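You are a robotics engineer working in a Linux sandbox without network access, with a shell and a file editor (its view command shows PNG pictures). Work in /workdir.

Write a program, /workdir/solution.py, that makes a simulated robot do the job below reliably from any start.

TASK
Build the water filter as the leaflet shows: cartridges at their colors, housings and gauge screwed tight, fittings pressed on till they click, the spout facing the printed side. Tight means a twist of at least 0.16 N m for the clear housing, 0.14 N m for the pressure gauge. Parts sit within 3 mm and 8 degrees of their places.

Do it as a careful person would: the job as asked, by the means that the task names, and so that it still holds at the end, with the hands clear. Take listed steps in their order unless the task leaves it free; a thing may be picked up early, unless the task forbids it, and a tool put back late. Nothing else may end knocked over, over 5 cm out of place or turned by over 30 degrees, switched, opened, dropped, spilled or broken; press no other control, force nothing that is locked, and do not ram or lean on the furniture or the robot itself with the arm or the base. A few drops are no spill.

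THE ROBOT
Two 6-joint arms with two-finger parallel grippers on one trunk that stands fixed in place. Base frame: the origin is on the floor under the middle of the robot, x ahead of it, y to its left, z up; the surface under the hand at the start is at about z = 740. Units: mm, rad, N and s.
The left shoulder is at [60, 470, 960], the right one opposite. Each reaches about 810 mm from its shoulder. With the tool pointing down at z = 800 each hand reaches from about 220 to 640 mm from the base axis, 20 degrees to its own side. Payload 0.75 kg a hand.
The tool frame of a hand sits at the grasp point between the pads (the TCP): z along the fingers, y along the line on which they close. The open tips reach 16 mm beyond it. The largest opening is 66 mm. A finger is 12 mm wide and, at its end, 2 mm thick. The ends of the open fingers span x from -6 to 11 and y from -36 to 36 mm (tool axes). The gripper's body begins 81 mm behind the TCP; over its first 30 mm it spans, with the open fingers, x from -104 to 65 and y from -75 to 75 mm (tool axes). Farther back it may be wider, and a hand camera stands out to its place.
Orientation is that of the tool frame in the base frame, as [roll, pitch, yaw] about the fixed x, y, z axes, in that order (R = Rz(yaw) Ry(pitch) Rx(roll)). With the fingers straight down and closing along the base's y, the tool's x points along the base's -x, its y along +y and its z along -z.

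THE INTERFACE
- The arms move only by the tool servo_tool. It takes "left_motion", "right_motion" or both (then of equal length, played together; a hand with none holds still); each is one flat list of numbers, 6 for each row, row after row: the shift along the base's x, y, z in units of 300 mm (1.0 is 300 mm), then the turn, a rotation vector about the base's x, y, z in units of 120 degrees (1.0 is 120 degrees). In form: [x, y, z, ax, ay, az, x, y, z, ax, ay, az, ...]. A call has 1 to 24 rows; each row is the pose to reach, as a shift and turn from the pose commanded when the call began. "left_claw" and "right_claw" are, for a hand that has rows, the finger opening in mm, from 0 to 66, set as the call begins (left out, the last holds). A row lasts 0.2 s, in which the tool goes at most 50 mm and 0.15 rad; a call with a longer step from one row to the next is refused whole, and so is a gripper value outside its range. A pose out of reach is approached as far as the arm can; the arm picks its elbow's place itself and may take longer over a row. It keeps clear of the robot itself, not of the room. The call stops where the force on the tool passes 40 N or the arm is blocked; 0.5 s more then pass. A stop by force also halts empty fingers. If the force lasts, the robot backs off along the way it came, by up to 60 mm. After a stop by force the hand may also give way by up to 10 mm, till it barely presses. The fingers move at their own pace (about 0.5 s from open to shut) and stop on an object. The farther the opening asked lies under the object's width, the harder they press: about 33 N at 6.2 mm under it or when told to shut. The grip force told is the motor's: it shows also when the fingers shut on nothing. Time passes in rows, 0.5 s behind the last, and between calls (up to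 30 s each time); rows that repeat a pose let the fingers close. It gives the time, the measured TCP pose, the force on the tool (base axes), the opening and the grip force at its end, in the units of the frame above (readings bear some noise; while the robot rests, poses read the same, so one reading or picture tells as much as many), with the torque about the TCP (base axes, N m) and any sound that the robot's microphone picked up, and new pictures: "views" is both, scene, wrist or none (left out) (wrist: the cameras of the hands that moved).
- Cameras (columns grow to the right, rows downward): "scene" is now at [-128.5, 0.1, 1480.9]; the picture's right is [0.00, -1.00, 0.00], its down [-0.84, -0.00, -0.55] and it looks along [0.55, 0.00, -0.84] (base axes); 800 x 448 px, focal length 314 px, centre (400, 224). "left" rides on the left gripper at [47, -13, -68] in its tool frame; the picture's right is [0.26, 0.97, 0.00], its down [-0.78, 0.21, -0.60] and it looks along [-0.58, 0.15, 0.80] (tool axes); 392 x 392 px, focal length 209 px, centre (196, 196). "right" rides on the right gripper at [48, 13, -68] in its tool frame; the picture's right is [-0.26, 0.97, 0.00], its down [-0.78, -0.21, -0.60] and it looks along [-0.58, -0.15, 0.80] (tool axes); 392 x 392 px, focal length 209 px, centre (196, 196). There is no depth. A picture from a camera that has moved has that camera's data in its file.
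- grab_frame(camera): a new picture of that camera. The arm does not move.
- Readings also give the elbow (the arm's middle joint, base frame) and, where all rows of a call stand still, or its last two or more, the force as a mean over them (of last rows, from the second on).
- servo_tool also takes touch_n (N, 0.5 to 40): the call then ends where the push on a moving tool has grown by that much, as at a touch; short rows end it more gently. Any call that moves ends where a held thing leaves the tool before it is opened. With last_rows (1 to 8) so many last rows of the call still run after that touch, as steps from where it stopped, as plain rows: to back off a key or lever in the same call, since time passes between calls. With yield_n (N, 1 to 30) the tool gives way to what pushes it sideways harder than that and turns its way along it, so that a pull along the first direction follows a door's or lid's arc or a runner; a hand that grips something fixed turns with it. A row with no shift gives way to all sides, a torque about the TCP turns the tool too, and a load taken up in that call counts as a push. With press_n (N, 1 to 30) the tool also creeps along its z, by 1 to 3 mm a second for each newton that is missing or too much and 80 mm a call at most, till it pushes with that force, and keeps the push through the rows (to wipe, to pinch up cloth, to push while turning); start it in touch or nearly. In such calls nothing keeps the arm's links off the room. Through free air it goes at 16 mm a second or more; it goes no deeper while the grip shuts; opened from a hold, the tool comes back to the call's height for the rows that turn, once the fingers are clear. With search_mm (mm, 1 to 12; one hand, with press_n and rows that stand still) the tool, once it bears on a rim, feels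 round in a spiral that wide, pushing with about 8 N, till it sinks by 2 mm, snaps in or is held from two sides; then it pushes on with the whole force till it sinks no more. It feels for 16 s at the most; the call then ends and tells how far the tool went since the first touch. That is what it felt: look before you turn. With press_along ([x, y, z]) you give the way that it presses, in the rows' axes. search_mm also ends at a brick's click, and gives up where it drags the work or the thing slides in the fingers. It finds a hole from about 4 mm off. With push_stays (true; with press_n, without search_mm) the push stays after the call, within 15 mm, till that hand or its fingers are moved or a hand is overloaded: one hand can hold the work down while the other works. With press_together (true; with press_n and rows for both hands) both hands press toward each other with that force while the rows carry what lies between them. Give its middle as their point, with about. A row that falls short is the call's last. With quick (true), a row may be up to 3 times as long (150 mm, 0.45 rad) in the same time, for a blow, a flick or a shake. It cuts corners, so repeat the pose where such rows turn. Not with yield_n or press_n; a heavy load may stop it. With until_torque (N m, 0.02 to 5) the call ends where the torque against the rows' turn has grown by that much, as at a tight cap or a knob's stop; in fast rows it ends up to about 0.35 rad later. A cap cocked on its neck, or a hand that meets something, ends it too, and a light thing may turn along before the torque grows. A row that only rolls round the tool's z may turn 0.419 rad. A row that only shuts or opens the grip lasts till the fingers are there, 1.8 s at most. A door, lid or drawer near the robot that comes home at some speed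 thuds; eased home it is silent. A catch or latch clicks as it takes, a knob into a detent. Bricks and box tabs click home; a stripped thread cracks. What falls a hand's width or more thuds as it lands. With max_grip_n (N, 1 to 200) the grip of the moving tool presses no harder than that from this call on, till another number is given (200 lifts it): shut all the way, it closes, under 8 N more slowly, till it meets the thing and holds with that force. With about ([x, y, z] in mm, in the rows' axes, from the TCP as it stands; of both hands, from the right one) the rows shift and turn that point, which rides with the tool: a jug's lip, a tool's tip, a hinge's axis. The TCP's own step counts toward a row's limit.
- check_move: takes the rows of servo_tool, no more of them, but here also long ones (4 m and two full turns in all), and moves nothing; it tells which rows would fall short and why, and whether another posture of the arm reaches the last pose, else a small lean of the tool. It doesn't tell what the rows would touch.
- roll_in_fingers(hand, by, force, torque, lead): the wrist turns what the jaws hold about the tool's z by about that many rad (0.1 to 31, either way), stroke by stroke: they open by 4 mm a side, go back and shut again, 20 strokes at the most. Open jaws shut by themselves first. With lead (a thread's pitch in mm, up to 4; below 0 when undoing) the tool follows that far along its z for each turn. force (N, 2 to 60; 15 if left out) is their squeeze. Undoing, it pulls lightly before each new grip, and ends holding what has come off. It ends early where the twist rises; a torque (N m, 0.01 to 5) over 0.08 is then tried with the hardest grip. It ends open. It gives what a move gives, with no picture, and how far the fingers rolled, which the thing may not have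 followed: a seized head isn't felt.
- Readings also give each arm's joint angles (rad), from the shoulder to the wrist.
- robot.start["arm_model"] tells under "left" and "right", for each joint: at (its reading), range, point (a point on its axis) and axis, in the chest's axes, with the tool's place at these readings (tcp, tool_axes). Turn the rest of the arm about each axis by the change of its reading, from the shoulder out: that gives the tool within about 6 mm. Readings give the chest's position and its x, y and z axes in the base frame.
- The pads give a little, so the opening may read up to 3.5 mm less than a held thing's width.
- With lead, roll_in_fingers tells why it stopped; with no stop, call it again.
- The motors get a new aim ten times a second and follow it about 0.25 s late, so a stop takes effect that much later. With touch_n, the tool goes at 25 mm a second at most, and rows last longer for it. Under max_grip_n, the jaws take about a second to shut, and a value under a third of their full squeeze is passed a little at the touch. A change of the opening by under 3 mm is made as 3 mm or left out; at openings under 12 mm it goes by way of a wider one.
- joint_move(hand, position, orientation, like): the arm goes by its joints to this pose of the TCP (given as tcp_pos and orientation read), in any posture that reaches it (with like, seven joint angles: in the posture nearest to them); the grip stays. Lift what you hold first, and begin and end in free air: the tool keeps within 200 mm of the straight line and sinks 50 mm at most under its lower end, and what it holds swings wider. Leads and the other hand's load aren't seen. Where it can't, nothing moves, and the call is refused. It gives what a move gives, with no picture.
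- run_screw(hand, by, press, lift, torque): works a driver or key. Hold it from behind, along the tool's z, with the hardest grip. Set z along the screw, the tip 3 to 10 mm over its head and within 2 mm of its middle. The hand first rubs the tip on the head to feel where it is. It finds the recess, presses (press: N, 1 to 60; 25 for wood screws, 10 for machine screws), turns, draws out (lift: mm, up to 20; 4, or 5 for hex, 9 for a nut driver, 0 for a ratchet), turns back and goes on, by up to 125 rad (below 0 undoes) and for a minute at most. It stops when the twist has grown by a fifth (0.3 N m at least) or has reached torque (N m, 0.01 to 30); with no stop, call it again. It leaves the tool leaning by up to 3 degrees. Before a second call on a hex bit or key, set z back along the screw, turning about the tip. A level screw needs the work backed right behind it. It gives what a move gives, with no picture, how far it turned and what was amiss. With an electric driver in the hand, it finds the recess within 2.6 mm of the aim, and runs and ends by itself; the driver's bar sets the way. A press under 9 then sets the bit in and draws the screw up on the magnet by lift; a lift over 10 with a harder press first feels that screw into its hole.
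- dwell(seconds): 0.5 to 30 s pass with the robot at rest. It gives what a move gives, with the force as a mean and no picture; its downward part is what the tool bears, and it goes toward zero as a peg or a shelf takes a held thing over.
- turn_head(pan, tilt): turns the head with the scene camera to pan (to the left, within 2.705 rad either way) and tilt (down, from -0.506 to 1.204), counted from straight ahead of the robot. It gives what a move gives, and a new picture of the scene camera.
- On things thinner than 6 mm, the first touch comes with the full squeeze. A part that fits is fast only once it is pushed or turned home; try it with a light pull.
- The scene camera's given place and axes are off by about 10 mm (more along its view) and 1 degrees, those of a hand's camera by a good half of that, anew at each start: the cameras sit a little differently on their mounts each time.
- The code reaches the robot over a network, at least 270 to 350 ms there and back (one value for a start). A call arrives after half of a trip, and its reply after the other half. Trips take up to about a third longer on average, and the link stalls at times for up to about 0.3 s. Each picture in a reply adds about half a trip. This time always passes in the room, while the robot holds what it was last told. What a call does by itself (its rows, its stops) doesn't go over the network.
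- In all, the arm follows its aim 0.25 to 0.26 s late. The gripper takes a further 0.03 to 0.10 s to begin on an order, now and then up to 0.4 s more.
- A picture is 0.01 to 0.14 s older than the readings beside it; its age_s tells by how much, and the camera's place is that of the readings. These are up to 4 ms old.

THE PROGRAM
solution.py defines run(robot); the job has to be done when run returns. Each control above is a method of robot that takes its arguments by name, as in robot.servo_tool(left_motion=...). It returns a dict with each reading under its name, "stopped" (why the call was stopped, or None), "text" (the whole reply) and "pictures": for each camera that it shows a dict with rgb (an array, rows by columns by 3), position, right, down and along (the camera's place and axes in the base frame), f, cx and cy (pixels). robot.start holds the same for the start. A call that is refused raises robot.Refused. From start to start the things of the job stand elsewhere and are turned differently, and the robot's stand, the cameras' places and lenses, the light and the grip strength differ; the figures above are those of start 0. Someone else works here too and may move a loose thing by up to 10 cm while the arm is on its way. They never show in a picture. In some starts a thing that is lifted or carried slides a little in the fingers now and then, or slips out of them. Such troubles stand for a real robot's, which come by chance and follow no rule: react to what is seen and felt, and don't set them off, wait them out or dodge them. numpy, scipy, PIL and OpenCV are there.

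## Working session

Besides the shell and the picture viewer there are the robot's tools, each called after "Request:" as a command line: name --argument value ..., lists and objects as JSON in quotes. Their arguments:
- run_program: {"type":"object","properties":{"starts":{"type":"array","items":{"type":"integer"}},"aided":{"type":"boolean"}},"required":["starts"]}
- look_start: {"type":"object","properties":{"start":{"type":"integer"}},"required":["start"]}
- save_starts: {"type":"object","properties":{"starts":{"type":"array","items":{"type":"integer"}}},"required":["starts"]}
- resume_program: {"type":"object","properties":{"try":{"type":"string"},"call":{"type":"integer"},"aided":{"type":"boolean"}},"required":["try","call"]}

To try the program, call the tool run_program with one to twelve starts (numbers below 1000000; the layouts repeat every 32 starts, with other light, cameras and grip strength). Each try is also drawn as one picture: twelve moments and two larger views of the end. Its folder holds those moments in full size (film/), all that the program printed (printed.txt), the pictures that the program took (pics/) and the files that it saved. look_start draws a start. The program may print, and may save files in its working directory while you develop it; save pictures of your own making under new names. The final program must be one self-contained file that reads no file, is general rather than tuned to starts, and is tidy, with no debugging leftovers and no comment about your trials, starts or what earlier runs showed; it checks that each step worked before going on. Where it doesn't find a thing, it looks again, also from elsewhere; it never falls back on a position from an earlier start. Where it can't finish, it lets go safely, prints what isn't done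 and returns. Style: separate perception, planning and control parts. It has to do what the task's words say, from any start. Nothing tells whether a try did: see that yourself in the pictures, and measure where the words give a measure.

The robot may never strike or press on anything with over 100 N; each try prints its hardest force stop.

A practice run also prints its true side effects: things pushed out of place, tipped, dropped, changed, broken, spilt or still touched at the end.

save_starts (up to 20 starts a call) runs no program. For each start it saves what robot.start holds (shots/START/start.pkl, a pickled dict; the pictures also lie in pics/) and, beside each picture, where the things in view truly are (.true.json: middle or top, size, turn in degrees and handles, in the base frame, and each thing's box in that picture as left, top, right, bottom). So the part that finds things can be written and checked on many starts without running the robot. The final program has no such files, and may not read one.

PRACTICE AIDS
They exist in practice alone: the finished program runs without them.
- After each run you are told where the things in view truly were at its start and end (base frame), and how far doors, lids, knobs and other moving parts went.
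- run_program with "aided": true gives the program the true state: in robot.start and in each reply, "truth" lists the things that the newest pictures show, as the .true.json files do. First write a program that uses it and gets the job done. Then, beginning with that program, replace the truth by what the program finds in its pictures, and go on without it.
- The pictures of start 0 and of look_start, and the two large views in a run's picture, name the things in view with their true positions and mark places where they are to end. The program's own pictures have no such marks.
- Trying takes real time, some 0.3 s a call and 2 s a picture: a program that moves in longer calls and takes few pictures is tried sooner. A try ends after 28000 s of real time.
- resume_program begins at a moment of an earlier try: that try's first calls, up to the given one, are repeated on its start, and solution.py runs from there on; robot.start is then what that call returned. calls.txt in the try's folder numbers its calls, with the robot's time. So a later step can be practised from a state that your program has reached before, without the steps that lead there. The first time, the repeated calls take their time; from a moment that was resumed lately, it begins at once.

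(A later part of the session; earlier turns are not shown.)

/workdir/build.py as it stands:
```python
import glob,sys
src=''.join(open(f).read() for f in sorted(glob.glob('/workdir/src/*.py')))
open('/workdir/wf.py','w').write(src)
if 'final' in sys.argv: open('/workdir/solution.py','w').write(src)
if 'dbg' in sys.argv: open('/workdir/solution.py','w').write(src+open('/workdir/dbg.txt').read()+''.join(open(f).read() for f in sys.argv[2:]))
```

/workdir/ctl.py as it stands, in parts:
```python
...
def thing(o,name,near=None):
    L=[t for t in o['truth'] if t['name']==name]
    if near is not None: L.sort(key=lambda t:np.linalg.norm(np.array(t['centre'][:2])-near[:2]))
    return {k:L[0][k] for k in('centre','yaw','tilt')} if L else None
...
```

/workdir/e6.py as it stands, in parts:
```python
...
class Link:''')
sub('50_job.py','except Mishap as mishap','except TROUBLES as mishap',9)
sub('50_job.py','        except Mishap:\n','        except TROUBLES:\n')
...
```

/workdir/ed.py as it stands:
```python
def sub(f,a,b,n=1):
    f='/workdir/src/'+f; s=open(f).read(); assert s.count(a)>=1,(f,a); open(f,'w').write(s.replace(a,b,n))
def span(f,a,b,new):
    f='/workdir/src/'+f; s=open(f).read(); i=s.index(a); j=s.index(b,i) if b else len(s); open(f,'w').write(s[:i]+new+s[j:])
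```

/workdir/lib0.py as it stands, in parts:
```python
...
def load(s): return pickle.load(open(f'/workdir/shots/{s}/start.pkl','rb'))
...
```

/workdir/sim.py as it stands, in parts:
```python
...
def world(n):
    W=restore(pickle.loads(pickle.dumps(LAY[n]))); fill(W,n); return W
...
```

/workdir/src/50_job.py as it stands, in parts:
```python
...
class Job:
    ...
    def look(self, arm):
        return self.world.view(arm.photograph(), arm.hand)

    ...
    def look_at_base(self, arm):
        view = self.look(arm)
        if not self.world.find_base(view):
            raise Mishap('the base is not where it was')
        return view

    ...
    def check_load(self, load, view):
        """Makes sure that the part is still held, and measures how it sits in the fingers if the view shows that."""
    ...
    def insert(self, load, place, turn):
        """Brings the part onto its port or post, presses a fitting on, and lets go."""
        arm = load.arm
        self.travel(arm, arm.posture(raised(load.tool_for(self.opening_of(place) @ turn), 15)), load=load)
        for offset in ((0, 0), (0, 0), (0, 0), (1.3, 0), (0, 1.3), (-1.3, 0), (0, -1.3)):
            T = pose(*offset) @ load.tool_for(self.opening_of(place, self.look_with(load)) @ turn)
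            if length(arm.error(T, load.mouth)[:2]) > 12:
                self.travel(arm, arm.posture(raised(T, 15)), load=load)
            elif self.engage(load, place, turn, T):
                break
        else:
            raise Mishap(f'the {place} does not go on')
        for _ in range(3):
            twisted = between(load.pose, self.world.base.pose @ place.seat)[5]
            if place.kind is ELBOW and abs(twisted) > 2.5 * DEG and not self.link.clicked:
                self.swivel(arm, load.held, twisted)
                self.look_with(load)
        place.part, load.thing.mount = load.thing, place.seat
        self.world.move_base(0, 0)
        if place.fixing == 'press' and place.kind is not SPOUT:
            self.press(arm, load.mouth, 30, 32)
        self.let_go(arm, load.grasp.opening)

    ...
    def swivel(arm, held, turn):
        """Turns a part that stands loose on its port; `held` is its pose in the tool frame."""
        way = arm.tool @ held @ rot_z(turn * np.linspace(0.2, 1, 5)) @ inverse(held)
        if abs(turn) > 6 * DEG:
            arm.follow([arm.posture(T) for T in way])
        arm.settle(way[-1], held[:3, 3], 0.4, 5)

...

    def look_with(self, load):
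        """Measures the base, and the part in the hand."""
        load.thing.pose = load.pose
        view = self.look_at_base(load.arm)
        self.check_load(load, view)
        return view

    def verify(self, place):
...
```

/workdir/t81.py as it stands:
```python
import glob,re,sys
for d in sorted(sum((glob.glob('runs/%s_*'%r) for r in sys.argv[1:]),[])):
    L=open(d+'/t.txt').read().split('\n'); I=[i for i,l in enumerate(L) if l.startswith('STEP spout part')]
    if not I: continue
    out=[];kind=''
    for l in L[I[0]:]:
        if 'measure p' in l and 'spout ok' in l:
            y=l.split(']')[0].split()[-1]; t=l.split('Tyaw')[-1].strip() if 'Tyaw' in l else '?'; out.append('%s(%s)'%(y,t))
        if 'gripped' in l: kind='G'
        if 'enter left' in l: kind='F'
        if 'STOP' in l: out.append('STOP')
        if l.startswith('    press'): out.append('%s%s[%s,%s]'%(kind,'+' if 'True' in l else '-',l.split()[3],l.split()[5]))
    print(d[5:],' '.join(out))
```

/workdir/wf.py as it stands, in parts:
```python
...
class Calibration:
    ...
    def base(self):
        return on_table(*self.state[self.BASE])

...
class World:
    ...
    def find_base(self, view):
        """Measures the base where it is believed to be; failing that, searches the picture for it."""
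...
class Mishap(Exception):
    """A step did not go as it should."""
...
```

```bash
cd /workdir; python3 - <<'E'
from ed import *
sub('50_job.py','''    def look_with(self, load):
        """Measures the base, and the part in the hand."""
        load.thing.pose = load.pose
        view = self.look_at_base(load.arm)
        self.check_load(load, view)
        return view
''','''    def look_with(self, load, engaged=False):
        """Measures the base, and the part in the hand. With the part engaged, the camera may be too near to find the base."""
        load.thing.pose = load.pose
        view = self.look(load.arm)
        if not self.world.find_base(view) and not engaged:
            raise Mishap('the base is not where it was')
        self.check_load(load, view)
        return view
''')
sub('50_job.py','''            self.look_with(load)
            if load.pose''','''            self.look_with(load, engaged=True)
            if load.pose''')
sub('50_job.py','''                self.swivel(arm, load.held, twisted)
                self.look_with(load)
''','''                self.swivel(arm, load.held, twisted)
                self.look_with(load, engaged=True)
''')
E
python3 build.py dbg; python3 lint.py
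```

```text
unused local angles drum
unused local scale drum
unused local levels ring_solids
unused local arc ring_solids
unused local grid edge_offsets
unused local angles right_end
unused local z right_end
unused local others fit
unused local solids askew
unused local blur askew
unused local doubt askew
unused local tilts grasps_of
unused local top pushes_of
unused local behind pushes_of
unused local hand grasp_costs
unused local last hemmed_in
unused local poses base_costs
unused local relief base_costs
unused local here base_grasp
unused local start send
unused local postures plan
attrs? {'as_matrix', 'simplices', 'as_rotvec', 'Refused', 'equations', 'from_matrix', 'from_euler', 'as_euler'}
long []
```

Request:
run_program --starts '[68,71,73,74,78,81,83,84,85,87,91,92]' --aided true

```text
start 68: the program ran to its end; ended at 2692 s after 1515 calls; force stops 0; side effects: none; picture: runs/045_start68/film.png
truly, at the start (base frame, mm): filter base middle [523.0, 120.0, 775.0], turned -92.0 degrees; rubber seal middle [657.0, 518.0, 744.0], turned 173.0 degrees; white cartridge middle [343.0, 369.0, 785.0], turned 178.0 degrees; blue centering cap middle [522.0, 448.0, 748.0], turned 21.0 degrees; rubber seal middle [437.0, 370.0, 744.0], turned 133.0 degrees; black cartridge middle [395.0, 479.0, 785.0], turned 2.0 degrees; blue centering cap middle [390.0, 236.0, 748.0], turned -153.0 degrees; rubber seal middle [313.0, 219.0, 744.0], turned 38.0 degrees; orange cartridge middle [542.0, 321.0, 785.0], turned 146.0 degrees; blue centering cap middle [359.0, 554.0, 748.0], turned -95.0 degrees; inlet elbow middle [354.0, 77.0, 749.0], turned -113.0 degrees; green flow knob middle [587.0, -269.0, 751.0], turned 177.0 degrees; pressure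 gauge middle [390.0, -101.0, 756.0], turned 74.0 degrees; clear housing middle [537.0, -83.0, 768.0], turned 175.0 degrees; clear housing middle [684.0, -195.0, 768.0], turned 58.0 degrees; clear housing middle [532.0, -311.0, 768.0], turned 147.0 degrees
truly, at the end (base frame, mm): filter base middle [504.0, 231.0, 775.0], turned -109.0 degrees; white cartridge middle [560.0, 305.0, 834.0], turned 174.0 degrees; black cartridge middle [531.0, 222.0, 834.0], turned -17.0 degrees; orange cartridge middle [501.0, 139.0, 834.0], turned 131.0 degrees; inlet elbow middle [507.0, 371.0, 781.0], turned -110.0 degrees; red port cap middle [463.0, 246.0, 776.0], turned 47.0 degrees; green flow knob middle [442.0, 187.0, 777.0], turned -142.0 degrees; pressure gauge middle [483.0, 304.0, 782.0], turned -80.0 degrees; clear housing middle [560.0, 305.0, 832.0], turned -5.0 degrees; clear housing middle [502.0, 139.0, 832.0], turned -11.0 degrees; clear housing middle [531.0, 222.0, 832.0], turned -22.0 degrees; chrome spout middle [405.0, 134.0, 833.0], turned -109.0 degrees
The filter is built.

start 71: the program ran to its end; ended at 3130 s after 1669 calls; force stops 0; side effects: none; picture: runs/045_start71/film.png
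truly, at the start (base frame, mm): filter base middle [405.0, 0.0, 775.0], turned -90.0 degrees; white cartridge middle [536.0, 408.0, 785.0], turned -148.0 degrees; blue centering cap middle [279.0, 168.0, 748.0], turned -92.0 degrees; rubber seal middle [531.0, 56.0, 744.0], turned -39.0 degrees; black cartridge middle [395.0, 480.0, 785.0], turned 50.0 degrees; blue centering cap middle [249.0, 53.0, 748.0], turned -30.0 degrees; rubber seal middle [426.0, 308.0, 744.0], turned 46.0 degrees; orange cartridge middle [444.0, 224.0, 785.0], turned -64.0 degrees; blue centering cap middle [362.0, 215.0, 748.0], turned 117.0 degrees; inlet elbow middle [261.0, -419.0, 749.0], turned 130.0 degrees; red port cap middle [271.0, -88.0, 749.0], turned -156.0 degrees; green flow knob middle [237.0, -156.0, 751.0], turned -91.0 degrees; pressure gauge middle [379.0, -280.0, 756.0], turned 125.0 degrees; clear housing middle [477.0, -238.0, 768.0], turned 79.0 degrees; clear housing middle [603.0, -324.0, 768.0], turned -46.0 degrees; clear housing middle [592.0, -493.0, 768.0], turned 38.0 degrees
truly, at the end (base frame, mm): filter base middle [385.0, 126.0, 775.0], turned -99.0 degrees; white cartridge middle [425.0, 209.0, 834.0], turned -173.0 degrees; black cartridge middle [412.0, 122.0, 834.0], turned 11.0 degrees; orange cartridge middle [399.0, 35.0, 834.0], turned -88.0 degrees; inlet elbow middle [361.0, 264.0, 781.0], turned -99.0 degrees; red port cap middle [341.0, 133.0, 776.0], turned 91.0 degrees; green flow knob middle [332.0, 72.0, 777.0], turned 155.0 degrees; pressure gauge middle [350.0, 194.0, 782.0], turned -169.0 degrees; clear housing middle [425.0, 209.0, 832.0], turned 22.0 degrees; clear housing middle [399.0, 35.0, 832.0], turned -8.0 degrees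; clear housing middle [412.0, 122.0, 832.0], turned 8.0 degrees; chrome spout middle [305.0, 13.0, 833.0], turned -100.0 degrees
Mishap: a pose is out of reach
Could not park: there is no free way
Mishap: there is no free way
Could not park: there is no free way
Mishap: there is no free way
Could not park: there is no free way
Mishap: there is no free way
The filter is built.

start 73: the program ran to its end; ended at 4629 s after 2329 calls; force stops 0; side effects: none; picture: runs/045_start73/film.png
truly, at the start (base frame, mm): filter base middle [502.0, -12.0, 775.0], turned -176.0 degrees; rubber seal middle [534.0, 296.0, 744.0], turned -33.0 degrees; white cartridge middle [458.0, 320.0, 785.0], turned -48.0 degrees; blue centering cap middle [651.0, 146.0, 748.0], turned -126.0 degrees; rubber seal middle [380.0, 410.0, 744.0], turned 7.0 degrees; black cartridge middle [676.0, 314.0, 785.0], turned -109.0 degrees; blue centering cap middle [753.0, 391.0, 748.0], turned 50.0 degrees; rubber seal middle [643.0, 402.0, 744.0], turned -138.0 degrees; orange cartridge middle [521.0, 171.0, 785.0], turned -18.0 degrees; blue centering cap middle [426.0, 153.0, 748.0], turned 59.0 degrees; inlet elbow middle [690.0, -185.0, 749.0], turned 83.0 degrees; red port cap middle [464.0, -318.0, 749.0], turned 10.0 degrees; green flow knob middle [429.0, -149.0, 751.0], turned 135.0 degrees; pressure gauge middle [408.0, -284.0, 756.0], turned -50.0 degrees; clear housing middle [556.0, -214.0, 768.0], turned 24.0 degrees; clear housing middle [574.0, -311.0, 768.0], turned 3.0 degrees
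truly, at the end (base frame, mm): filter base middle [388.0, 115.0, 775.0], turned 91.0 degrees; white cartridge middle [362.0, 27.0, 834.0], turned -91.0 degrees; black cartridge middle [360.0, 115.0, 834.0], turned -138.0 degrees; orange cartridge middle [358.0, 202.0, 834.0], turned -31.0 degrees; inlet elbow middle [435.0, -17.0, 781.0], turned 93.0 degrees; green flow knob middle [431.0, 178.0, 777.0], turned 167.0 degrees; pressure gauge middle [434.0, 54.0, 782.0], turned 175.0 degrees; clear housing middle [362.0, 27.0, 832.0], turned -59.0 degrees; clear housing middle [359.0, 203.0, 832.0], turned -44.0 degrees; clear housing middle [360.0, 115.0, 832.0], turned -1.0 degrees; chrome spout middle [390.0, -170.0, 752.0], turned -69.0 degrees
Mishap: stopped in row 3 (left hand): the held thing left the tool; the commanded pose is now the measured one
Not done, or not surely: spout

start 74: the program ran to its end; ended at 3266 s after 1737 calls; force stops 0; side effects: none; picture: runs/045_start74/film.png
truly, at the start (base frame, mm): filter base middle [443.0, -2.0, 775.0], turned 106.0 degrees; rubber seal middle [296.0, 280.0, 744.0], turned -107.0 degrees; white cartridge middle [646.0, 243.0, 785.0], turned 107.0 degrees; blue centering cap middle [607.0, -30.0, 748.0], turned -11.0 degrees; rubber seal middle [654.0, 364.0, 744.0], turned -139.0 degrees; black cartridge middle [664.0, 430.0, 785.0], turned 59.0 degrees; blue centering cap middle [581.0, 448.0, 748.0], turned -35.0 degrees; rubber seal middle [359.0, 321.0, 744.0], turned 76.0 degrees; orange cartridge middle [451.0, 286.0, 785.0], turned -110.0 degrees; blue centering cap middle [356.0, 484.0, 748.0], turned -131.0 degrees; inlet elbow middle [482.0, -232.0, 749.0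], turned -84.0 degrees; red port cap middle [723.0, -426.0, 749.0], turned 151.0 degrees; green flow knob middle [363.0, -365.0, 751.0], turned 16.0 degrees; pressure gauge middle [375.0, -268.0, 756.0], turned -169.0 degrees; clear housing middle [598.0, -143.0, 805.0], turned -81.0 degrees; clear housing middle [574.0, -338.0, 768.0], turned -49.0 degrees
truly, at the end (base frame, mm): filter base middle [335.0, 42.0, 775.0], turned 86.0 degrees; white cartridge middle [301.0, -43.0, 834.0], turned 59.0 degrees; black cartridge middle [307.0, 45.0, 834.0], turned 11.0 degrees; orange cartridge middle [313.0, 132.0, 834.0], turned -144.0 degrees; inlet elbow middle [369.0, -94.0, 781.0], turned 85.0 degrees; red port cap middle [379.0, 39.0, 776.0], turned -124.0 degrees; green flow knob middle [383.0, 101.0, 777.0], turned -93.0 degrees; pressure gauge middle [374.0, -23.0, 782.0], turned -158.0 degrees; clear housing middle [301.0, -44.0, 832.0], turned -40.0 degrees; clear housing middle [313.0, 132.0, 832.0], turned -124.0 degrees; clear housing middle [307.0, 44.0, 832.0], turned -94.0 degrees; chrome spout middle [405.0, 160.0, 833.0], turned 83.0 degrees
Mishap: the rubber seal of stage 2 does not sit well
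Mishap: the fingers missed the rubber seal
Mishap: the fingers missed the rubber seal
Mishap: the spout does not click
The filter is built.

start 78: the program ran to its end; ended at 2906 s after 1552 calls; force stops 0; side effects: none; picture: runs/045_start78/film.png
truly, at the start (base frame, mm): filter base middle [318.0, -28.0, 775.0], turned -83.0 degrees; rubber seal middle [443.0, 195.0, 744.0], turned -82.0 degrees; white cartridge middle [368.0, 220.0, 785.0], turned 138.0 degrees; blue centering cap middle [262.0, 246.0, 748.0], turned 66.0 degrees; rubber seal middle [300.0, 332.0, 744.0], turned -113.0 degrees; black cartridge middle [489.0, 301.0, 785.0], turned -2.0 degrees; blue centering cap middle [624.0, 293.0, 748.0], turned 125.0 degrees; rubber seal middle [609.0, 380.0, 744.0], turned 165.0 degrees; orange cartridge middle [496.0, 144.0, 785.0], turned -179.0 degrees; blue centering cap middle [499.0, 410.0, 748.0], turned -9.0 degrees; inlet elbow middle [473.0, -370.0, 749.0], turned 90.0 degrees; red port cap middle [343.0, -220.0, 749.0], turned -88.0 degrees; green flow knob middle [267.0, -296.0, 751.0], turned -30.0 degrees; pressure gauge middle [388.0, -283.0, 756.0], turned -39.0 degrees; clear housing middle [498.0, -151.0, 768.0], turned 101.0 degrees; clear housing middle [489.0, -295.0, 805.0], turned -87.0 degrees
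truly, at the end (base frame, mm): filter base middle [340.0, -8.0, 775.0], turned -80.0 degrees; white cartridge middle [352.0, 84.0, 834.0], turned 135.0 degrees; blue centering cap middle [382.0, -90.0, 882.0], turned -133.0 degrees; black cartridge middle [367.0, -3.0, 834.0], turned 23.0 degrees; blue centering cap middle [367.0, -2.0, 882.0], turned 90.0 degrees; orange cartridge middle [382.0, -90.0, 834.0], turned -18.0 degrees; inlet elbow middle [274.0, 115.0, 781.0], turned -81.0 degrees; red port cap middle [297.0, -16.0, 776.0], turned -82.0 degrees; green flow knob middle [307.0, -77.0, 777.0], turned -5.0 degrees; pressure gauge middle [286.0, 46.0, 782.0], turned -44.0 degrees; clear housing middle [383.0, -90.0, 832.0], turned -50.0 degrees; clear housing middle [352.0, 84.0, 832.0], turned -91.0 degrees; clear housing middle [367.0, -3.0, 832.0], turned -20.0 degrees; chrome spout middle [301.0, -142.0, 833.0], turned -77.0 degrees
Mishap: the fingers missed the inlet elbow
Mishap: the rubber seal is not where it was
The filter is built.

start 81: the program ran to its end; ended at 6732 s after 2311 calls; force stops 0; side effects: none; picture: runs/045_start81/film.png
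truly, at the start (base frame, mm): filter base middle [486.0, 169.0, 775.0], turned 85.0 degrees; rubber seal middle [641.0, 440.0, 744.0], turned -105.0 degrees; white cartridge middle [382.0, 465.0, 785.0], turned 75.0 degrees; blue centering cap middle [334.0, 263.0, 748.0], turned 12.0 degrees; rubber seal middle [363.0, 332.0, 744.0], turned -168.0 degrees; black cartridge middle [703.0, 510.0, 785.0], turned -88.0 degrees; blue centering cap middle [627.0, 349.0, 748.0], turned 101.0 degrees; rubber seal middle [303.0, 365.0, 744.0], turned 108.0 degrees; orange cartridge middle [546.0, 377.0, 785.0], turned -66.0 degrees; blue centering cap middle [517.0, 495.0, 748.0], turned 171.0 degrees; inlet elbow middle [637.0, 192.0, 749.0], turned -86.0 degrees; red port cap middle [321.0, -150.0, 749.0], turned -113.0 degrees; green flow knob middle [423.0, -361.0, 751.0], turned -123.0 degrees; pressure gauge middle [406.0, -74.0, 756.0], turned -180.0 degrees; clear housing middle [517.0, -82.0, 768.0], turned -13.0 degrees; clear housing middle [679.0, -118.0, 768.0], turned 70.0 degrees
truly, at the end (base frame, mm): filter base middle [442.0, 201.0, 775.0], turned 65.0 degrees; rubber seal middle [454.0, 293.0, 785.0], turned 155.0 degrees; white cartridge middle [380.0, 133.0, 834.0], turned 110.0 degrees; blue centering cap middle [334.0, 263.0, 748.0], turned 12.0 degrees; rubber seal middle [380.0, 134.0, 785.0], turned -147.0 degrees; black cartridge middle [703.0, 510.0, 785.0], turned -88.0 degrees; blue centering cap middle [627.0, 349.0, 748.0], turned 101.0 degrees; rubber seal middle [417.0, 213.0, 785.0], turned 158.0 degrees; orange cartridge middle [546.0, 377.0, 785.0], turned -66.0 degrees; blue centering cap middle [517.0, 495.0, 748.0], turned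 171.0 degrees; inlet elbow middle [426.0, 63.0, 781.0], turned 65.0 degrees; red port cap middle [482.0, 183.0, 776.0], turned -154.0 degrees; green flow knob middle [508.0, 239.0, 777.0], turned 19.0 degrees; pressure gauge middle [456.0, 127.0, 782.0], turned 80.0 degrees; clear housing middle [517.0, -82.0, 768.0], turned -13.0 degrees; clear housing middle [679.0, -118.0, 768.0], turned 70.0 degrees
Mishap: no black cartridge is in sight
Mishap: no black cartridge is in sight
Mishap: no black cartridge is in sight
Mishap: no black cartridge is in sight
Mishap: no black cartridge is in sight
Mishap: no black cartridge is in sight
Mishap: no black cartridge is in sight
Mishap: no black cartridge is in sight
Mishap: no black cartridge is in sight
Mishap: no black cartridge is in sight
Not done, or not surely: black cartridge of stage 2, orange cartridge of stage 3, blue cap of stage 1, blue cap of stage 2, blue cap of stage 3, clear housing of stage 1, clear housing of stage 2, clear housing of stage 3, spout

start 83: the program ran to its end; ended at 2450 s after 1392 calls; force stops 0; side effects: none; picture: runs/045_start83/film.png
truly, at the start (base frame, mm): filter base middle [448.0, 115.0, 775.0], turned -92.0 degrees; rubber seal middle [540.0, 345.0, 744.0], turned 87.0 degrees; white cartridge middle [460.0, 394.0, 785.0], turned 26.0 degrees; blue centering cap middle [262.0, 336.0, 748.0], turned 27.0 degrees; rubber seal middle [273.0, 552.0, 744.0], turned 108.0 degrees; black cartridge middle [551.0, 492.0, 785.0], turned -56.0 degrees; blue centering cap middle [586.0, 74.0, 748.0], turned -146.0 degrees; rubber seal middle [306.0, 96.0, 744.0], turned 176.0 degrees; orange cartridge middle [356.0, 317.0, 785.0], turned -54.0 degrees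; blue centering cap middle [435.0, 472.0, 748.0], turned 99.0 degrees; inlet elbow middle [705.0, -182.0, 749.0], turned 147.0 degrees; red port cap middle [290.0, 152.0, 749.0], turned -42.0 degrees; green flow knob middle [270.0, -15.0, 751.0], turned 97.0 degrees; pressure gauge middle [274.0, -217.0, 756.0], turned -38.0 degrees; clear housing middle [400.0, -132.0, 768.0], turned -51.0 degrees; clear housing middle [561.0, -166.0, 768.0], turned 108.0 degrees
truly, at the end (base frame, mm): filter base middle [452.0, 187.0, 775.0], turned -107.0 degrees; white cartridge middle [505.0, 263.0, 834.0], turned 11.0 degrees; black cartridge middle [478.0, 179.0, 834.0], turned -87.0 degrees; orange cartridge middle [454.0, 95.0, 834.0], turned -70.0 degrees; inlet elbow middle [448.0, 327.0, 781.0], turned -107.0 degrees; red port cap middle [410.0, 199.0, 776.0], turned -28.0 degrees; green flow knob middle [392.0, 140.0, 777.0], turned 6.0 degrees; pressure gauge middle [428.0, 259.0, 782.0], turned -55.0 degrees; clear housing middle [479.0, 179.0, 832.0], turned -16.0 degrees; clear housing middle [504.0, 263.0, 832.0], turned 13.0 degrees; clear housing middle [454.0, 95.0, 832.0], turned 165.0 degrees; chrome spout middle [357.0, 85.0, 833.0], turned -104.0 degrees
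The filter is built.

start 84: the program ran to its end; ended at 3189 s after 1732 calls; force stops 0; side effects: none; picture: runs/045_start84/film.png
truly, at the start (base frame, mm): filter base middle [455.0, 50.0, 775.0], turned -90.0 degrees; rubber seal middle [291.0, 411.0, 744.0], turned -119.0 degrees; white cartridge middle [407.0, 356.0, 785.0], turned -68.0 degrees; blue centering cap middle [551.0, 248.0, 748.0], turned 78.0 degrees; rubber seal middle [569.0, 114.0, 744.0], turned 118.0 degrees; black cartridge middle [641.0, 279.0, 785.0], turned 76.0 degrees; blue centering cap middle [420.0, 498.0, 748.0], turned -168.0 degrees; rubber seal middle [336.0, 121.0, 744.0], turned -102.0 degrees; orange cartridge middle [433.0, 259.0, 785.0], turned -7.0 degrees; blue centering cap middle [284.0, 194.0, 748.0], turned -119.0 degrees; inlet elbow middle [330.0, 43.0, 749.0], turned -47.0 degrees; red port cap middle [248.0, -314.0, 749.0], turned 57.0 degrees; green flow knob middle [330.0, -91.0, 751.0], turned 150.0 degrees; pressure gauge middle [302.0, -252.0, 756.0], turned -123.0 degrees; clear housing middle [667.0, -263.0, 768.0], turned 171.0 degrees; clear housing middle [488.0, -167.0, 805.0], turned -125.0 degrees
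truly, at the end (base frame, mm): filter base middle [437.0, 225.0, 775.0], turned -80.0 degrees; white cartridge middle [449.0, 316.0, 834.0], turned -73.0 degrees; black cartridge middle [465.0, 230.0, 834.0], turned 41.0 degrees; orange cartridge middle [481.0, 144.0, 834.0], turned -26.0 degrees; inlet elbow middle [370.0, 347.0, 781.0], turned -80.0 degrees; red port cap middle [394.0, 217.0, 776.0], turned -36.0 degrees; green flow knob middle [405.0, 156.0, 777.0], turned -35.0 degrees; pressure gauge middle [383.0, 278.0, 782.0], turned -69.0 degrees; clear housing middle [481.0, 143.0, 832.0], turned 57.0 degrees; clear housing middle [449.0, 316.0, 832.0], turned -69.0 degrees; clear housing middle [465.0, 230.0, 832.0], turned 176.0 degrees; chrome spout middle [399.0, 91.0, 833.0], turned -79.0 degrees
Mishap: the inlet elbow is not where it was
Mishap: the clear housing is not where it was
The filter is built.

start 85: the program ran to its end; ended at 2616 s after 1432 calls; force stops 0; side effects: none; picture: runs/045_start85/film.png
truly, at the start (base frame, mm): filter base middle [512.0, 135.0, 775.0], turned -92.0 degrees; rubber seal middle [538.0, 510.0, 744.0], turned -124.0 degrees; white cartridge middle [598.0, 434.0, 785.0], turned 167.0 degrees; blue centering cap middle [421.0, 582.0, 748.0], turned 28.0 degrees; rubber seal middle [376.0, 163.0, 744.0], turned 92.0 degrees; black cartridge middle [656.0, 524.0, 785.0], turned -118.0 degrees; blue centering cap middle [357.0, 262.0, 748.0], turned 73.0 degrees; rubber seal middle [384.0, 350.0, 744.0], turned 41.0 degrees; orange cartridge middle [629.0, 283.0, 785.0], turned 40.0 degrees; blue centering cap middle [454.0, 343.0, 748.0], turned -169.0 degrees; inlet elbow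 middle [336.0, 109.0, 749.0], turned 159.0 degrees; red port cap middle [495.0, -131.0, 749.0], turned -86.0 degrees; green flow knob middle [314.0, -30.0, 751.0], turned 159.0 degrees; pressure gauge middle [427.0, -126.0, 756.0], turned 5.0 degrees; clear housing middle [657.0, -100.0, 768.0], turned 11.0 degrees; clear housing middle [690.0, -211.0, 768.0], turned -163.0 degrees
truly, at the end (base frame, mm): filter base middle [492.0, 259.0, 775.0], turned -93.0 degrees; white cartridge middle [524.0, 345.0, 834.0], turned 149.0 degrees; black cartridge middle [519.0, 257.0, 834.0], turned -136.0 degrees; orange cartridge middle [515.0, 169.0, 834.0], turned 5.0 degrees; inlet elbow middle [456.0, 394.0, 781.0], turned -93.0 degrees; red port cap middle [448.0, 261.0, 776.0], turned -46.0 degrees; green flow knob middle [444.0, 199.0, 777.0], turned -175.0 degrees; pressure gauge middle [452.0, 323.0, 782.0], turned 62.0 degrees; clear housing middle [515.0, 169.0, 832.0], turned 5.0 degrees; clear housing middle [525.0, 345.0, 832.0], turned -3.0 degrees; clear housing middle [520.0, 257.0, 832.0], turned -4.0 degrees; chrome spout middle [423.0, 138.0, 833.0], turned -92.0 degrees
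Mishap: stopped in row 5 (left hand): the held thing left the tool; the commanded pose is now the measured one
The filter is built.

start 87: the program ran to its end; ended at 3115 s after 1749 calls; force stops 0; side effects: none; picture: runs/045_start87/film.png
truly, at the start (base frame, mm): filter base middle [596.0, -73.0, 775.0], turned 110.0 degrees; rubber seal middle [394.0, -130.0, 744.0], turned -85.0 degrees; white cartridge middle [588.0, 250.0, 785.0], turned -102.0 degrees; blue centering cap middle [508.0, 198.0, 748.0], turned 117.0 degrees; rubber seal middle [731.0, 343.0, 744.0], turned 131.0 degrees; black cartridge middle [594.0, 374.0, 785.0], turned 87.0 degrees; blue centering cap middle [425.0, 122.0, 748.0], turned 115.0 degrees; rubber seal middle [380.0, 199.0, 744.0], turned 135.0 degrees; orange cartridge middle [682.0, 225.0, 785.0], turned 122.0 degrees; blue centering cap middle [486.0, 389.0, 748.0], turned 176.0 degrees; inlet elbow middle [653.0, -462.0, 749.0], turned -110.0 degrees; red port cap middle [374.0, -273.0, 749.0], turned 165.0 degrees; green flow knob middle [406.0, -14.0, 751.0], turned -162.0 degrees; pressure gauge middle [437.0, -239.0, 756.0], turned 94.0 degrees; clear housing middle [644.0, -285.0, 768.0], turned 163.0 degrees; clear housing middle [581.0, -379.0, 768.0], turned 10.0 degrees
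truly, at the end (base frame, mm): filter base middle [390.0, -17.0, 775.0], turned 89.0 degrees; white cartridge middle [359.0, -105.0, 834.0], turned -148.0 degrees; black cartridge middle [362.0, -17.0, 834.0], turned 41.0 degrees; orange cartridge middle [364.0, 72.0, 834.0], turned 105.0 degrees; inlet elbow middle [431.0, -151.0, 781.0], turned 88.0 degrees; red port cap middle [434.0, -18.0, 776.0], turned -107.0 degrees; green flow knob middle [435.0, 44.0, 777.0], turned -74.0 degrees; pressure gauge middle [432.0, -80.0, 782.0], turned 153.0 degrees; clear housing middle [362.0, -17.0, 832.0], turned -32.0 degrees; clear housing middle [364.0, 71.0, 832.0], turned -129.0 degrees; clear housing middle [360.0, -105.0, 832.0], turned -46.0 degrees; chrome spout middle [454.0, 105.0, 833.0], turned 87.0 degrees
The filter is built.

start 91: the program ran to its end; ended at 3261 s after 1796 calls; force stops 1, the hardest at 40 N; side effects: none; picture: runs/045_start91/film.png
truly, at the start (base frame, mm): filter base middle [587.0, 48.0, 775.0], turned 100.0 degrees; rubber seal middle [376.0, 177.0, 744.0], turned 31.0 degrees; white cartridge middle [640.0, 387.0, 785.0], turned 84.0 degrees; blue centering cap middle [383.0, 99.0, 748.0], turned 70.0 degrees; rubber seal middle [385.0, 267.0, 744.0], turned -160.0 degrees; black cartridge middle [729.0, 476.0, 785.0], turned 162.0 degrees; blue centering cap middle [558.0, 291.0, 748.0], turned -111.0 degrees; rubber seal middle [572.0, 523.0, 744.0], turned -92.0 degrees; orange cartridge middle [665.0, 296.0, 785.0], turned -41.0 degrees; blue centering cap middle [455.0, 404.0, 748.0], turned -68.0 degrees; inlet elbow middle [327.0, 11.0, 749.0], turned 23.0 degrees; red port cap middle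 [451.0, -40.0, 749.0], turned -117.0 degrees; green flow knob middle [393.0, 0.0, 751.0], turned 25.0 degrees; pressure gauge middle [368.0, -257.0, 756.0], turned 30.0 degrees; clear housing middle [541.0, -192.0, 805.0], turned -104.0 degrees; clear housing middle [687.0, -281.0, 768.0], turned 56.0 degrees
truly, at the end (base frame, mm): filter base middle [487.0, 303.0, 775.0], turned 90.0 degrees; white cartridge middle [460.0, 214.0, 834.0], turned 81.0 degrees; rubber seal middle [459.0, 390.0, 785.0], turned -173.0 degrees; black cartridge middle [458.0, 303.0, 834.0], turned 178.0 degrees; orange cartridge middle [458.0, 390.0, 834.0], turned 154.0 degrees; inlet elbow middle [532.0, 170.0, 781.0], turned 90.0 degrees; red port cap middle [531.0, 303.0, 776.0], turned -56.0 degrees; green flow knob middle [531.0, 365.0, 777.0], turned 70.0 degrees; pressure gauge middle [531.0, 241.0, 782.0], turned 76.0 degrees; clear housing middle [460.0, 215.0, 832.0], turned -59.0 degrees; clear housing middle [458.0, 390.0, 832.0], turned -82.0 degrees; clear housing middle [459.0, 303.0, 832.0], turned -15.0 degrees; chrome spout middle [548.0, 427.0, 834.0], turned 88.0 degrees
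Mishap: the clear housing is not where it was
Could not draw back: stopped in row 4 (right hand): the force on the tool passed its limit at 40 N (the readings are from after the stop); the commanded pose is now the measured one
Mishap: the spout does not click
Mishap: the spout does not click
Mishap: the spout does not click
Mishap: the spout does not click
Mishap: the spout does not click
Mishap: the spout does not click
Not done, or not surely: spout

start 92: the program ran to its end; ended at 4655 s after 2951 calls; force stops 1, the hardest at 40 N; side effects: none; picture: runs/045_start92/film.png
truly, at the start (base frame, mm): filter base middle [453.0, -36.0, 775.0], turned -165.0 degrees; rubber seal middle [374.0, 283.0, 744.0], turned -102.0 degrees; white cartridge middle [451.0, 247.0, 785.0], turned -162.0 degrees; blue centering cap middle [657.0, 388.0, 748.0], turned 161.0 degrees; black cartridge middle [516.0, 374.0, 785.0], turned -132.0 degrees; blue centering cap middle [468.0, 122.0, 748.0], turned 78.0 degrees; rubber seal middle [343.0, 440.0, 744.0], turned -105.0 degrees; orange cartridge middle [570.0, 203.0, 785.0], turned -18.0 degrees; blue centering cap middle [626.0, 311.0, 748.0], turned 87.0 degrees; inlet elbow middle [627.0, -390.0, 749.0], turned -9.0 degrees; red port cap middle [450.0, -341.0, 749.0], turned -87.0 degrees; green flow knob middle [479.0, -187.0, 751.0], turned -2.0 degrees; pressure gauge middle [621.0, -303.0, 756.0], turned -38.0 degrees; clear housing middle [662.0, -219.0, 768.0], turned -9.0 degrees; clear housing middle [515.0, -294.0, 768.0], turned 90.0 degrees; clear housing middle [755.0, -425.0, 768.0], turned -140.0 degrees
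truly, at the end (base frame, mm): filter base middle [341.0, 40.0, 775.0], turned 91.0 degrees; white cartridge middle [315.0, -48.0, 834.0], turned 169.0 degrees; blue centering cap middle [311.0, 126.0, 882.0], turned 147.0 degrees; black cartridge middle [313.0, 39.0, 834.0], turned -174.0 degrees; orange cartridge middle [311.0, 126.0, 834.0], turned -23.0 degrees; inlet elbow middle [388.0, -92.0, 781.0], turned 91.0 degrees; green flow knob middle [384.0, 103.0, 777.0], turned 150.0 degrees; pressure gauge middle [387.0, -21.0, 782.0], turned 9.0 degrees; clear housing middle [524.0, 313.0, 805.0], turned 127.0 degrees; clear housing middle [313.0, 39.0, 832.0], turned -132.0 degrees; clear housing middle [315.0, -49.0, 832.0], turned 0.0 degrees; chrome spout middle [392.0, -507.0, 752.0], turned -25.0 degrees
Mishap: the rubber seal of stage 2 does not sit well
Mishap: the clear housing of stage 3 does not go on
Mishap: the clear housing of stage 3 does not go on
Mishap: the clear housing of stage 3 does not go on
Mishap: the clear housing of stage 3 does not go on
Mishap: the clear housing of stage 3 does not go on
Mishap: the clear housing of stage 3 does not go on
Mishap: the clear housing of stage 3 does not go on
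Mishap: the clear housing of stage 3 does not go on
Mishap: the clear housing of stage 3 does not go on
Mishap: the clear housing of stage 3 does not go on
Not done, or not surely: clear housing of stage 3, spout
```

```bash
cd /workdir; python3 t81.py 045; grep -n 'STEP spout' runs/045_start73/t.txt | head -3; awk '/STEP spout/{f=1} f' runs/045_start73/t.txt | cut -c1-190 | head -90
```

```text
045_start68 0.1(1) G+[-1.2,7.6] 1.8(0)
045_start71 5.1(6) G-[-0.9,13.5] -0.1(1) F+[-1.2,9.4] -1.7(-1)
045_start74 2.2(3) G-[-2.8,16.3] -10.5(-9) -0.3(1) F-[-0.9,9.9] -95.2(0) 31.1(29) -2.1(-1) F+[-1.4,12.1] -3.6(-3)
045_start78 2.1(2) G-[-2.2,12.2] -6.8(-2) 4.9(4) 0.(-3) F+[-1.3,12.3] 4.(3)
045_start83 0.9(2) G+[-1.3,11.1] 1.8(3)
045_start84 7.9(7) -1.8(-1) G-[-0.1,16.2] -3.3(2) 5.4(6) -0.1(?) F+[-1.4,11.6] 0.5(1)
045_start85 1.7(2) G+[-1.1,10.7] 1.2(1)
045_start87 175.9(3) -26.7(-26) -1.2(0) G-[-0.5,15.0] -7.1(-6) 174.2(0) -29.4(-30) -1.1(0) F+[-1.0,16.8] -2.9(-2)
045_start91 2.5(3) G-[-3.3,16.7] -3.5(-3) -1.4(-1) F-[-1.2,20.0] -1.5(-2) F-[-0.9,12.8] -4.1(-4) -2.1(-1) F-[-5.6,13.1] -5.9(-5) 0.1(0) F-[-1.2,14.4] -0.5(0) F-[-0.8,16.5] -13.4(-11) 2.1(3) F-[-0.5,15.2]
459:STEP spout    [1537 p170 3892s]
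469:STEP spout    [1566 p174 3942s]
479:STEP spout    [1601 p178 4001s]
STEP spout    [1537 p170 3892s]
    base p171 share 0.89 n81 moved [-0.1  0.   0. ] est-true [-1.9  4.6] 0.3
    refine p172 spout r2 ok share 0.77 n145 [ 513.7 -547.1] rest 1 est-true [ -3.7 -17.2   0.6] tilt 96/96 Tyaw -112
    refine p172 spout r1 ok share 0.77 n145 [ 513.7 -547.1] rest 1 est-true [ -3.7 -17.2   0.6] tilt 96/96 Tyaw -112
  pick spout right cost 14.8 grasp 26 w 34 lean 5>5 to [ 359.3 -104.3] rest 1 [1542 p172 3908s]
    refine p173 spout r5 ok share 0.74 n134 [ 514.2 -547.2] rest 1 est-true [ -3.2 -17.2   0.6] tilt 96/96 Tyaw -112
    glide left 0.4 [-0.7  1.  -0.4 -0.   0.  -0.3] F -0.3 [1550 p173 3916s]
    gripped w 33.3 err [ 0.9 -0.2  1.1 -0.1 -0.2  0.1] q [ -5.  31. 106. -10.  40.  32.] [1553 p173 3919s]
    held p174 spout share 0.72 n136 [-0.1 -0.6 -3.5 -0.5 -0.4  0.1] est-true [-17.3  -3.3  -0.1] tilt 96/95 Tyaw -159
    glide left 0.5 [ 0.4  1.6 -0.5  0.4 -0.3 -0.3] F 4.0 [1563 p174 3938s]
STEP spout    [1566 p174 3942s]
    base p175 share 0.92 n84 moved [0. 0. 0.] est-true [-1.9  4.6] 0.3
    refine p176 spout r5 ok share 0.72 n101 [ 371.2 -169.4] rest 1 est-true [-16.   -6.5   0.6] tilt 96/96 Tyaw -160
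    refine p176 spout r2 ok share 0.72 n101 [ 371.2 -169.5] rest 1 est-true [-16.   -6.5   0.6] tilt 96/96 Tyaw -160
  pick spout right cost 15.0 grasp 26 w 34 lean 5>5 to [ 359.3 -104.3] rest 1 [1573 p176 3964s]
    refine p177 spout r5 ok share 0.62 n114 [ 371.  -167.8] rest 1 est-true [-16.4  -4.9   0.6] tilt 96/96 Tyaw -160
    glide left -1.9 [ 2.   3.   1.9  0.6 -0.3  0.3] F -0.0 [1583 p177 3979s]
    gripped w 33.3 err [-0.2 -1.9 -1.5  0.1 -0.2 -0.1] q [ 50.  40.  88.  -5.  56. 131.] [1587 p177 3982s]
    held p178 spout share 0.78 n138 [-0.1 -0.7 -1.7 -0.5 -0.   0.1] est-true [-16.5  -3.9   0. ] tilt 96/96 Tyaw -149
    glide left 0.2 [ 1.1 -0.6 -0.2 -0.2 -0.2 -0.1] F 1.6 [1598 p178 3998s]
STEP spout    [1601 p178 4001s]
    base p179 share 0.93 n85 moved [ 0. -0.  0.] est-true [-1.9  4.6] 0.3
    refine p180 spout r5 ok share 0.65 n92 [ 368.9 -168.5] rest 1 est-true [-16.3  -6.5   0.6] tilt 96/96 Tyaw -160
    refine p180 spout r2 ok share 0.64 n91 [ 368.9 -168.5] rest 1 est-true [-16.3  -6.6   0.6] tilt 96/96 Tyaw -160
  pick spout right cost 15.0 grasp 26 w 34 lean 5>5 to [ 359.3 -104.3] rest 1 [1608 p180 4024s]
    refine p181 spout r5 ok share 0.63 n114 [ 368.7 -166.6] rest 1 est-true [-16.7  -4.7   0.6] tilt 96/96 Tyaw -160
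    glide left 0.3 [ 0.1  1.2 -0.3  0.1  0.1  0.3] F 0.1 [1619 p181 4040s]
    gripped w 33.3 err [-0.2 -0.1  1.   0.2  0.1 -0.1] q [ 50.  40.  89.  -5.  55. 132.] [1621 p181 4042s]
    held p182 spout share 0.80 n142 [-0.1 -1.5 -1.2 -0.5  0.3  0. ] est-true [-16.9  -3.4   0.5] tilt 96/96 Tyaw -146
    glide left -0.2 [ 0.2 -1.   0.2 -0.1  0.1  0.1] F 1.9 [1630 p182 4056s]
STEP spout    [1633 p182 4059s]
    base p183 share 0.92 n84 moved [-0.  0. -0.] est-true [-1.9  4.6] 0.3
    refine p184 spout r5 ok share 0.68 n97 [ 371.2 -167.6] rest 1 est-true [-16.1  -6.7   0.6] tilt 96/96 Tyaw -161
    refine p184 spout r2 ok share 0.68 n97 [ 371.2 -167.6] rest 1 est-true [-16.1  -6.7   0.6] tilt 96/96 Tyaw -161
  pick spout right cost 15.0 grasp 26 w 34 lean 5>5 to [ 359.3 -104.3] rest 1 [1640 p184 4077s]
    refine p185 spout r5 ok share 0.61 n113 [ 371.2 -166. ] rest 1 est-true [-16.2  -5.1   0.6] tilt 96/96 Tyaw -161
    glide left -0.5 [ 1.5  1.2  0.5  0.3 -0.2  0.1] F -0.7 [1651 p185 4093s]
    gripped w 33.3 err [-1.6 -1.4 -0.5 -0.1  0.4  0. ] q [ 50.  40.  88.  -5.  55. 132.] [1653 p185 4095s]
    held p186 spout share 0.78 n141 [ 0.2 -1.4 -1.1 -0.5 -1.   0.2] est-true [-18.1  -3.2   0.1] tilt 96/95 Tyaw -144
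    glide left 0.6 [-0.4 -0.8 -0.6  0.1  0.3  0.1] F 1.1 [1661 p186 4108s]
STEP spout    [1664 p186 4111s]
    base p187 share 0.91 n83 moved [ 0.  0. -0.] est-true [-1.9  4.6] 0.3
    refine p188 spout r5 ok share 0.72 n104 [ 371.6 -166.9] rest 1 est-true [-15.6  -6.    0.6] tilt 96/96 Tyaw -159
    refine p188 spout r2 ok share 0.73 n105 [ 371.6 -166.9] rest 1 est-true [-15.6  -6.    0.6] tilt 96/96 Tyaw -159
  pick spout right cost 15.0 grasp 26 w 34 lean 5>5 to [ 359.3 -104.3] rest 1 [1671 p188 4130s]
    refine p189 spout r5 ok share 0.59 n108 [ 371.5 -165.2] rest 1 est-true [-15.9  -4.3   0.6] tilt 96/96 Tyaw -159
    glide left -0.3 [ 0.5  0.6  0.3  0.1 -0.   0.1] F -0.3 [1684 p189 4147s]
    gripped w 33.3 err [0.3 0.3 0.7 0.1 0.  0.1] q [ 50.  40.  88.  -5.  55. 131.] [1685 p189 4148s]
    held p190 spout share 0.78 n143 [-0.1 -1.4 -0.8 -0.8 -0.4  0.1] est-true [-17.2  -3.5   0.6] tilt 95/95 Tyaw -153
    glide left 0.6 [-0.  -0.8 -0.6 -0.1 -0.  -0. ] F 3.5 [1697 p190 4165s]
STEP spout    [1700 p190 4169s]
    base p191 share 0.93 n85 moved [-0. -0. -0.] est-true [-1.9  4.6] 0.3
    refine p192 spout r5 ok share 0.72 n101 [ 371.  -168.1] rest 1 est-true [-16.2  -6.1   0.6] tilt 96/96 Tyaw -160
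    refine p192 spout r2 ok share 0.71 n100 [ 371.  -168.1] rest 1 est-true [-16.2  -6.1   0.6] tilt 96/96 Tyaw -160
  pick spout right cost 15.0 grasp 26 w 34 lean 5>5 to [ 359.3 -104.3] rest 1 [1707 p192 4188s]
    refine p193 spout r5 ok share 0.59 n108 [ 370.8 -166.6] rest 1 est-true [-16.5  -4.7   0.6] tilt 96/96 Tyaw -160
    glide left -0.4 [0.3 0.6 0.4 0.1 0.1 0.1] F -0.6 [1718 p193 4203s]
    gripped w 33.3 err [0.3 0.3 0.5 0.  0.  0.1] q [ 50.  40.  89.  -5.  55. 131.] [1719 p193 4205s]
    held p194 spout share 0.79 n143 [-0.3 -1.3 -1.4 -0.2  0.7 -0. ] est-true [-16.6  -3.4   0.2] tilt 97/96 Tyaw -159
    glide left 1.0 [-0.1  0.6 -1.   0.2 -0.  -0.1] F 3.0 [1726 p194 4217s]
STEP spout    [1729 p194 4220s]
    base p195 share 0.92 n84 moved [0. 0. 0.] est-true [-1.9  4.6] 0.3
    refine p196 spout r5 ok share 0.67 n95 [ 370.3 -169.2] rest 1 est-true [-16.   -6.2   0.6] tilt 96/96 Tyaw -160
    refine p196 spout r2 ok share 0.67 n95 [ 370.3 -169.2] rest 1 est-true [-16.   -6.3   0.6] tilt 96/96 Tyaw -160
  pick spout right cost 15.0 grasp 26 w 34 lean 5>5 to [ 359.3 -104.3] rest 1 [1736 p196 4238s]
    refine p197 spout r5 ok share 0.58 n107 [ 370.3 -167.9] rest 1 est-true [-16.1  -5.    0.6] tilt 96/96 Tyaw -160
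    glide left -1.1 [ 0.7  1.4  1.1  0.2 -0.2  0. ] F -0.3 [1747 p197 4253s]
    gripped w 33.3 err [-0.6 -1.3  0.5 -0.1  0.2  0.3] q [ 50.  40.  88.  -5.  55. 132.] [1749 p197 4255s]
    held p198 spout share 0.79 n143 [-0.1 -1.4 -2.2 -0.3  0.   0.1] est-true [-17.   -3.6   0.1] tilt 96/96 Tyaw -153
    glide left 0.7 [-0.4 -0.5 -0.7 -0.1  0.   0.1] F 3.1 [1759 p198 4270s]
STEP spout    [1762 p198 4274s]
    base p199 share 0.92 n84 moved [0. 0. 0.] est-true [-1.9  4.6] 0.3
    refine p200 spout r5 ok share 0.62 n89 [ 370.9 -167.3] rest 1 est-true [-15.4  -6.4   0.6] tilt 96/96 Tyaw -160
    refine p200 spout r2 ok share 0.62 n89 [ 370.9 -167.3] rest 1 est-true [-15.4  -6.4   0.6] tilt 96/96 Tyaw -160
  pick spout right cost 15.0 grasp 26 w 34 lean 5>5 to [ 359.3 -104.3] rest 1 [1769 p200 4293s]
    refine p201 spout r5 ok share 0.62 n115 [ 370.4 -165.6] rest 1 est-true [-16.   -4.7   0.6] tilt 96/96 Tyaw -160
    glide left 0.4 [-0.4 -0.1 -0.4 -0.1  0.2 -0.1] F -0.0 [1780 p201 4308s]
    gripped w 33.3 err [ 0.1  0.5  0.7 -0.   0.  -0. ] q [ 50.  40.  88.  -5.  55. 132.] [1781 p201 4310s]
    held p202 spout share 0.78 n143 [-0.1 -1.7 -0.7 -0.8 -0.5  0.1] est-true [-17.9  -3.5   0.5] tilt 96/95 Tyaw -154
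    glide left -0.2 [ 0.8  0.6  0.2  0.1 -0.1  0.1] F 1.8 [1791 p202 4324s]
STEP spout    [1794 p202 4327s]
    base p203 share 0.92 n84 moved [-0. -0.  0.] est-true [-1.9  4.6] 0.3
    refine p204 spout r5 ok share 0.72 n103 [ 371.4 -169.2] rest 1 est-true [-15.8  -6.2   0.6] tilt 96/96 Tyaw -160
    refine p204 spout r2 ok share 0.71 n101 [ 371.4 -169.2] rest 1 est-true [-15.8  -6.3   0.6] tilt 96/96 Tyaw -160
  pick spout right cost 15.0 grasp 26 w 34 lean 5>5 to [ 359.3 -104.3] rest 1 [1801 p204 4344s]
    refine p205 spout r5 ok share 0.60 n110 [ 371.2 -167.2] rest 1 est-true [-16.2  -4.3   0.6] tilt 96/96 Tyaw -160
    glide left -0.5 [ 1.3  1.5  0.5  0.2 -0.1  0.2] F -0.4 [1812 p205 4360s]
    gripped w 33.3 err [-1.7  0.8  0.2  0.3  0.2  0.2] q [ 50.  40.  88.  -5.  55. 132.] [1814 p205 4362s]
    held p206 spout share 0.78 n142 [-0.2 -1.3  0.  -1.   0.1  0.1] est-true [-16.7  -3.7   0.8] tilt 96/95 Tyaw -147
    glide left 0.6 [ 0.   0.6 -0.6 -0.  -0.  -0.1] F 2.9 [1822 p206 4375s]
```

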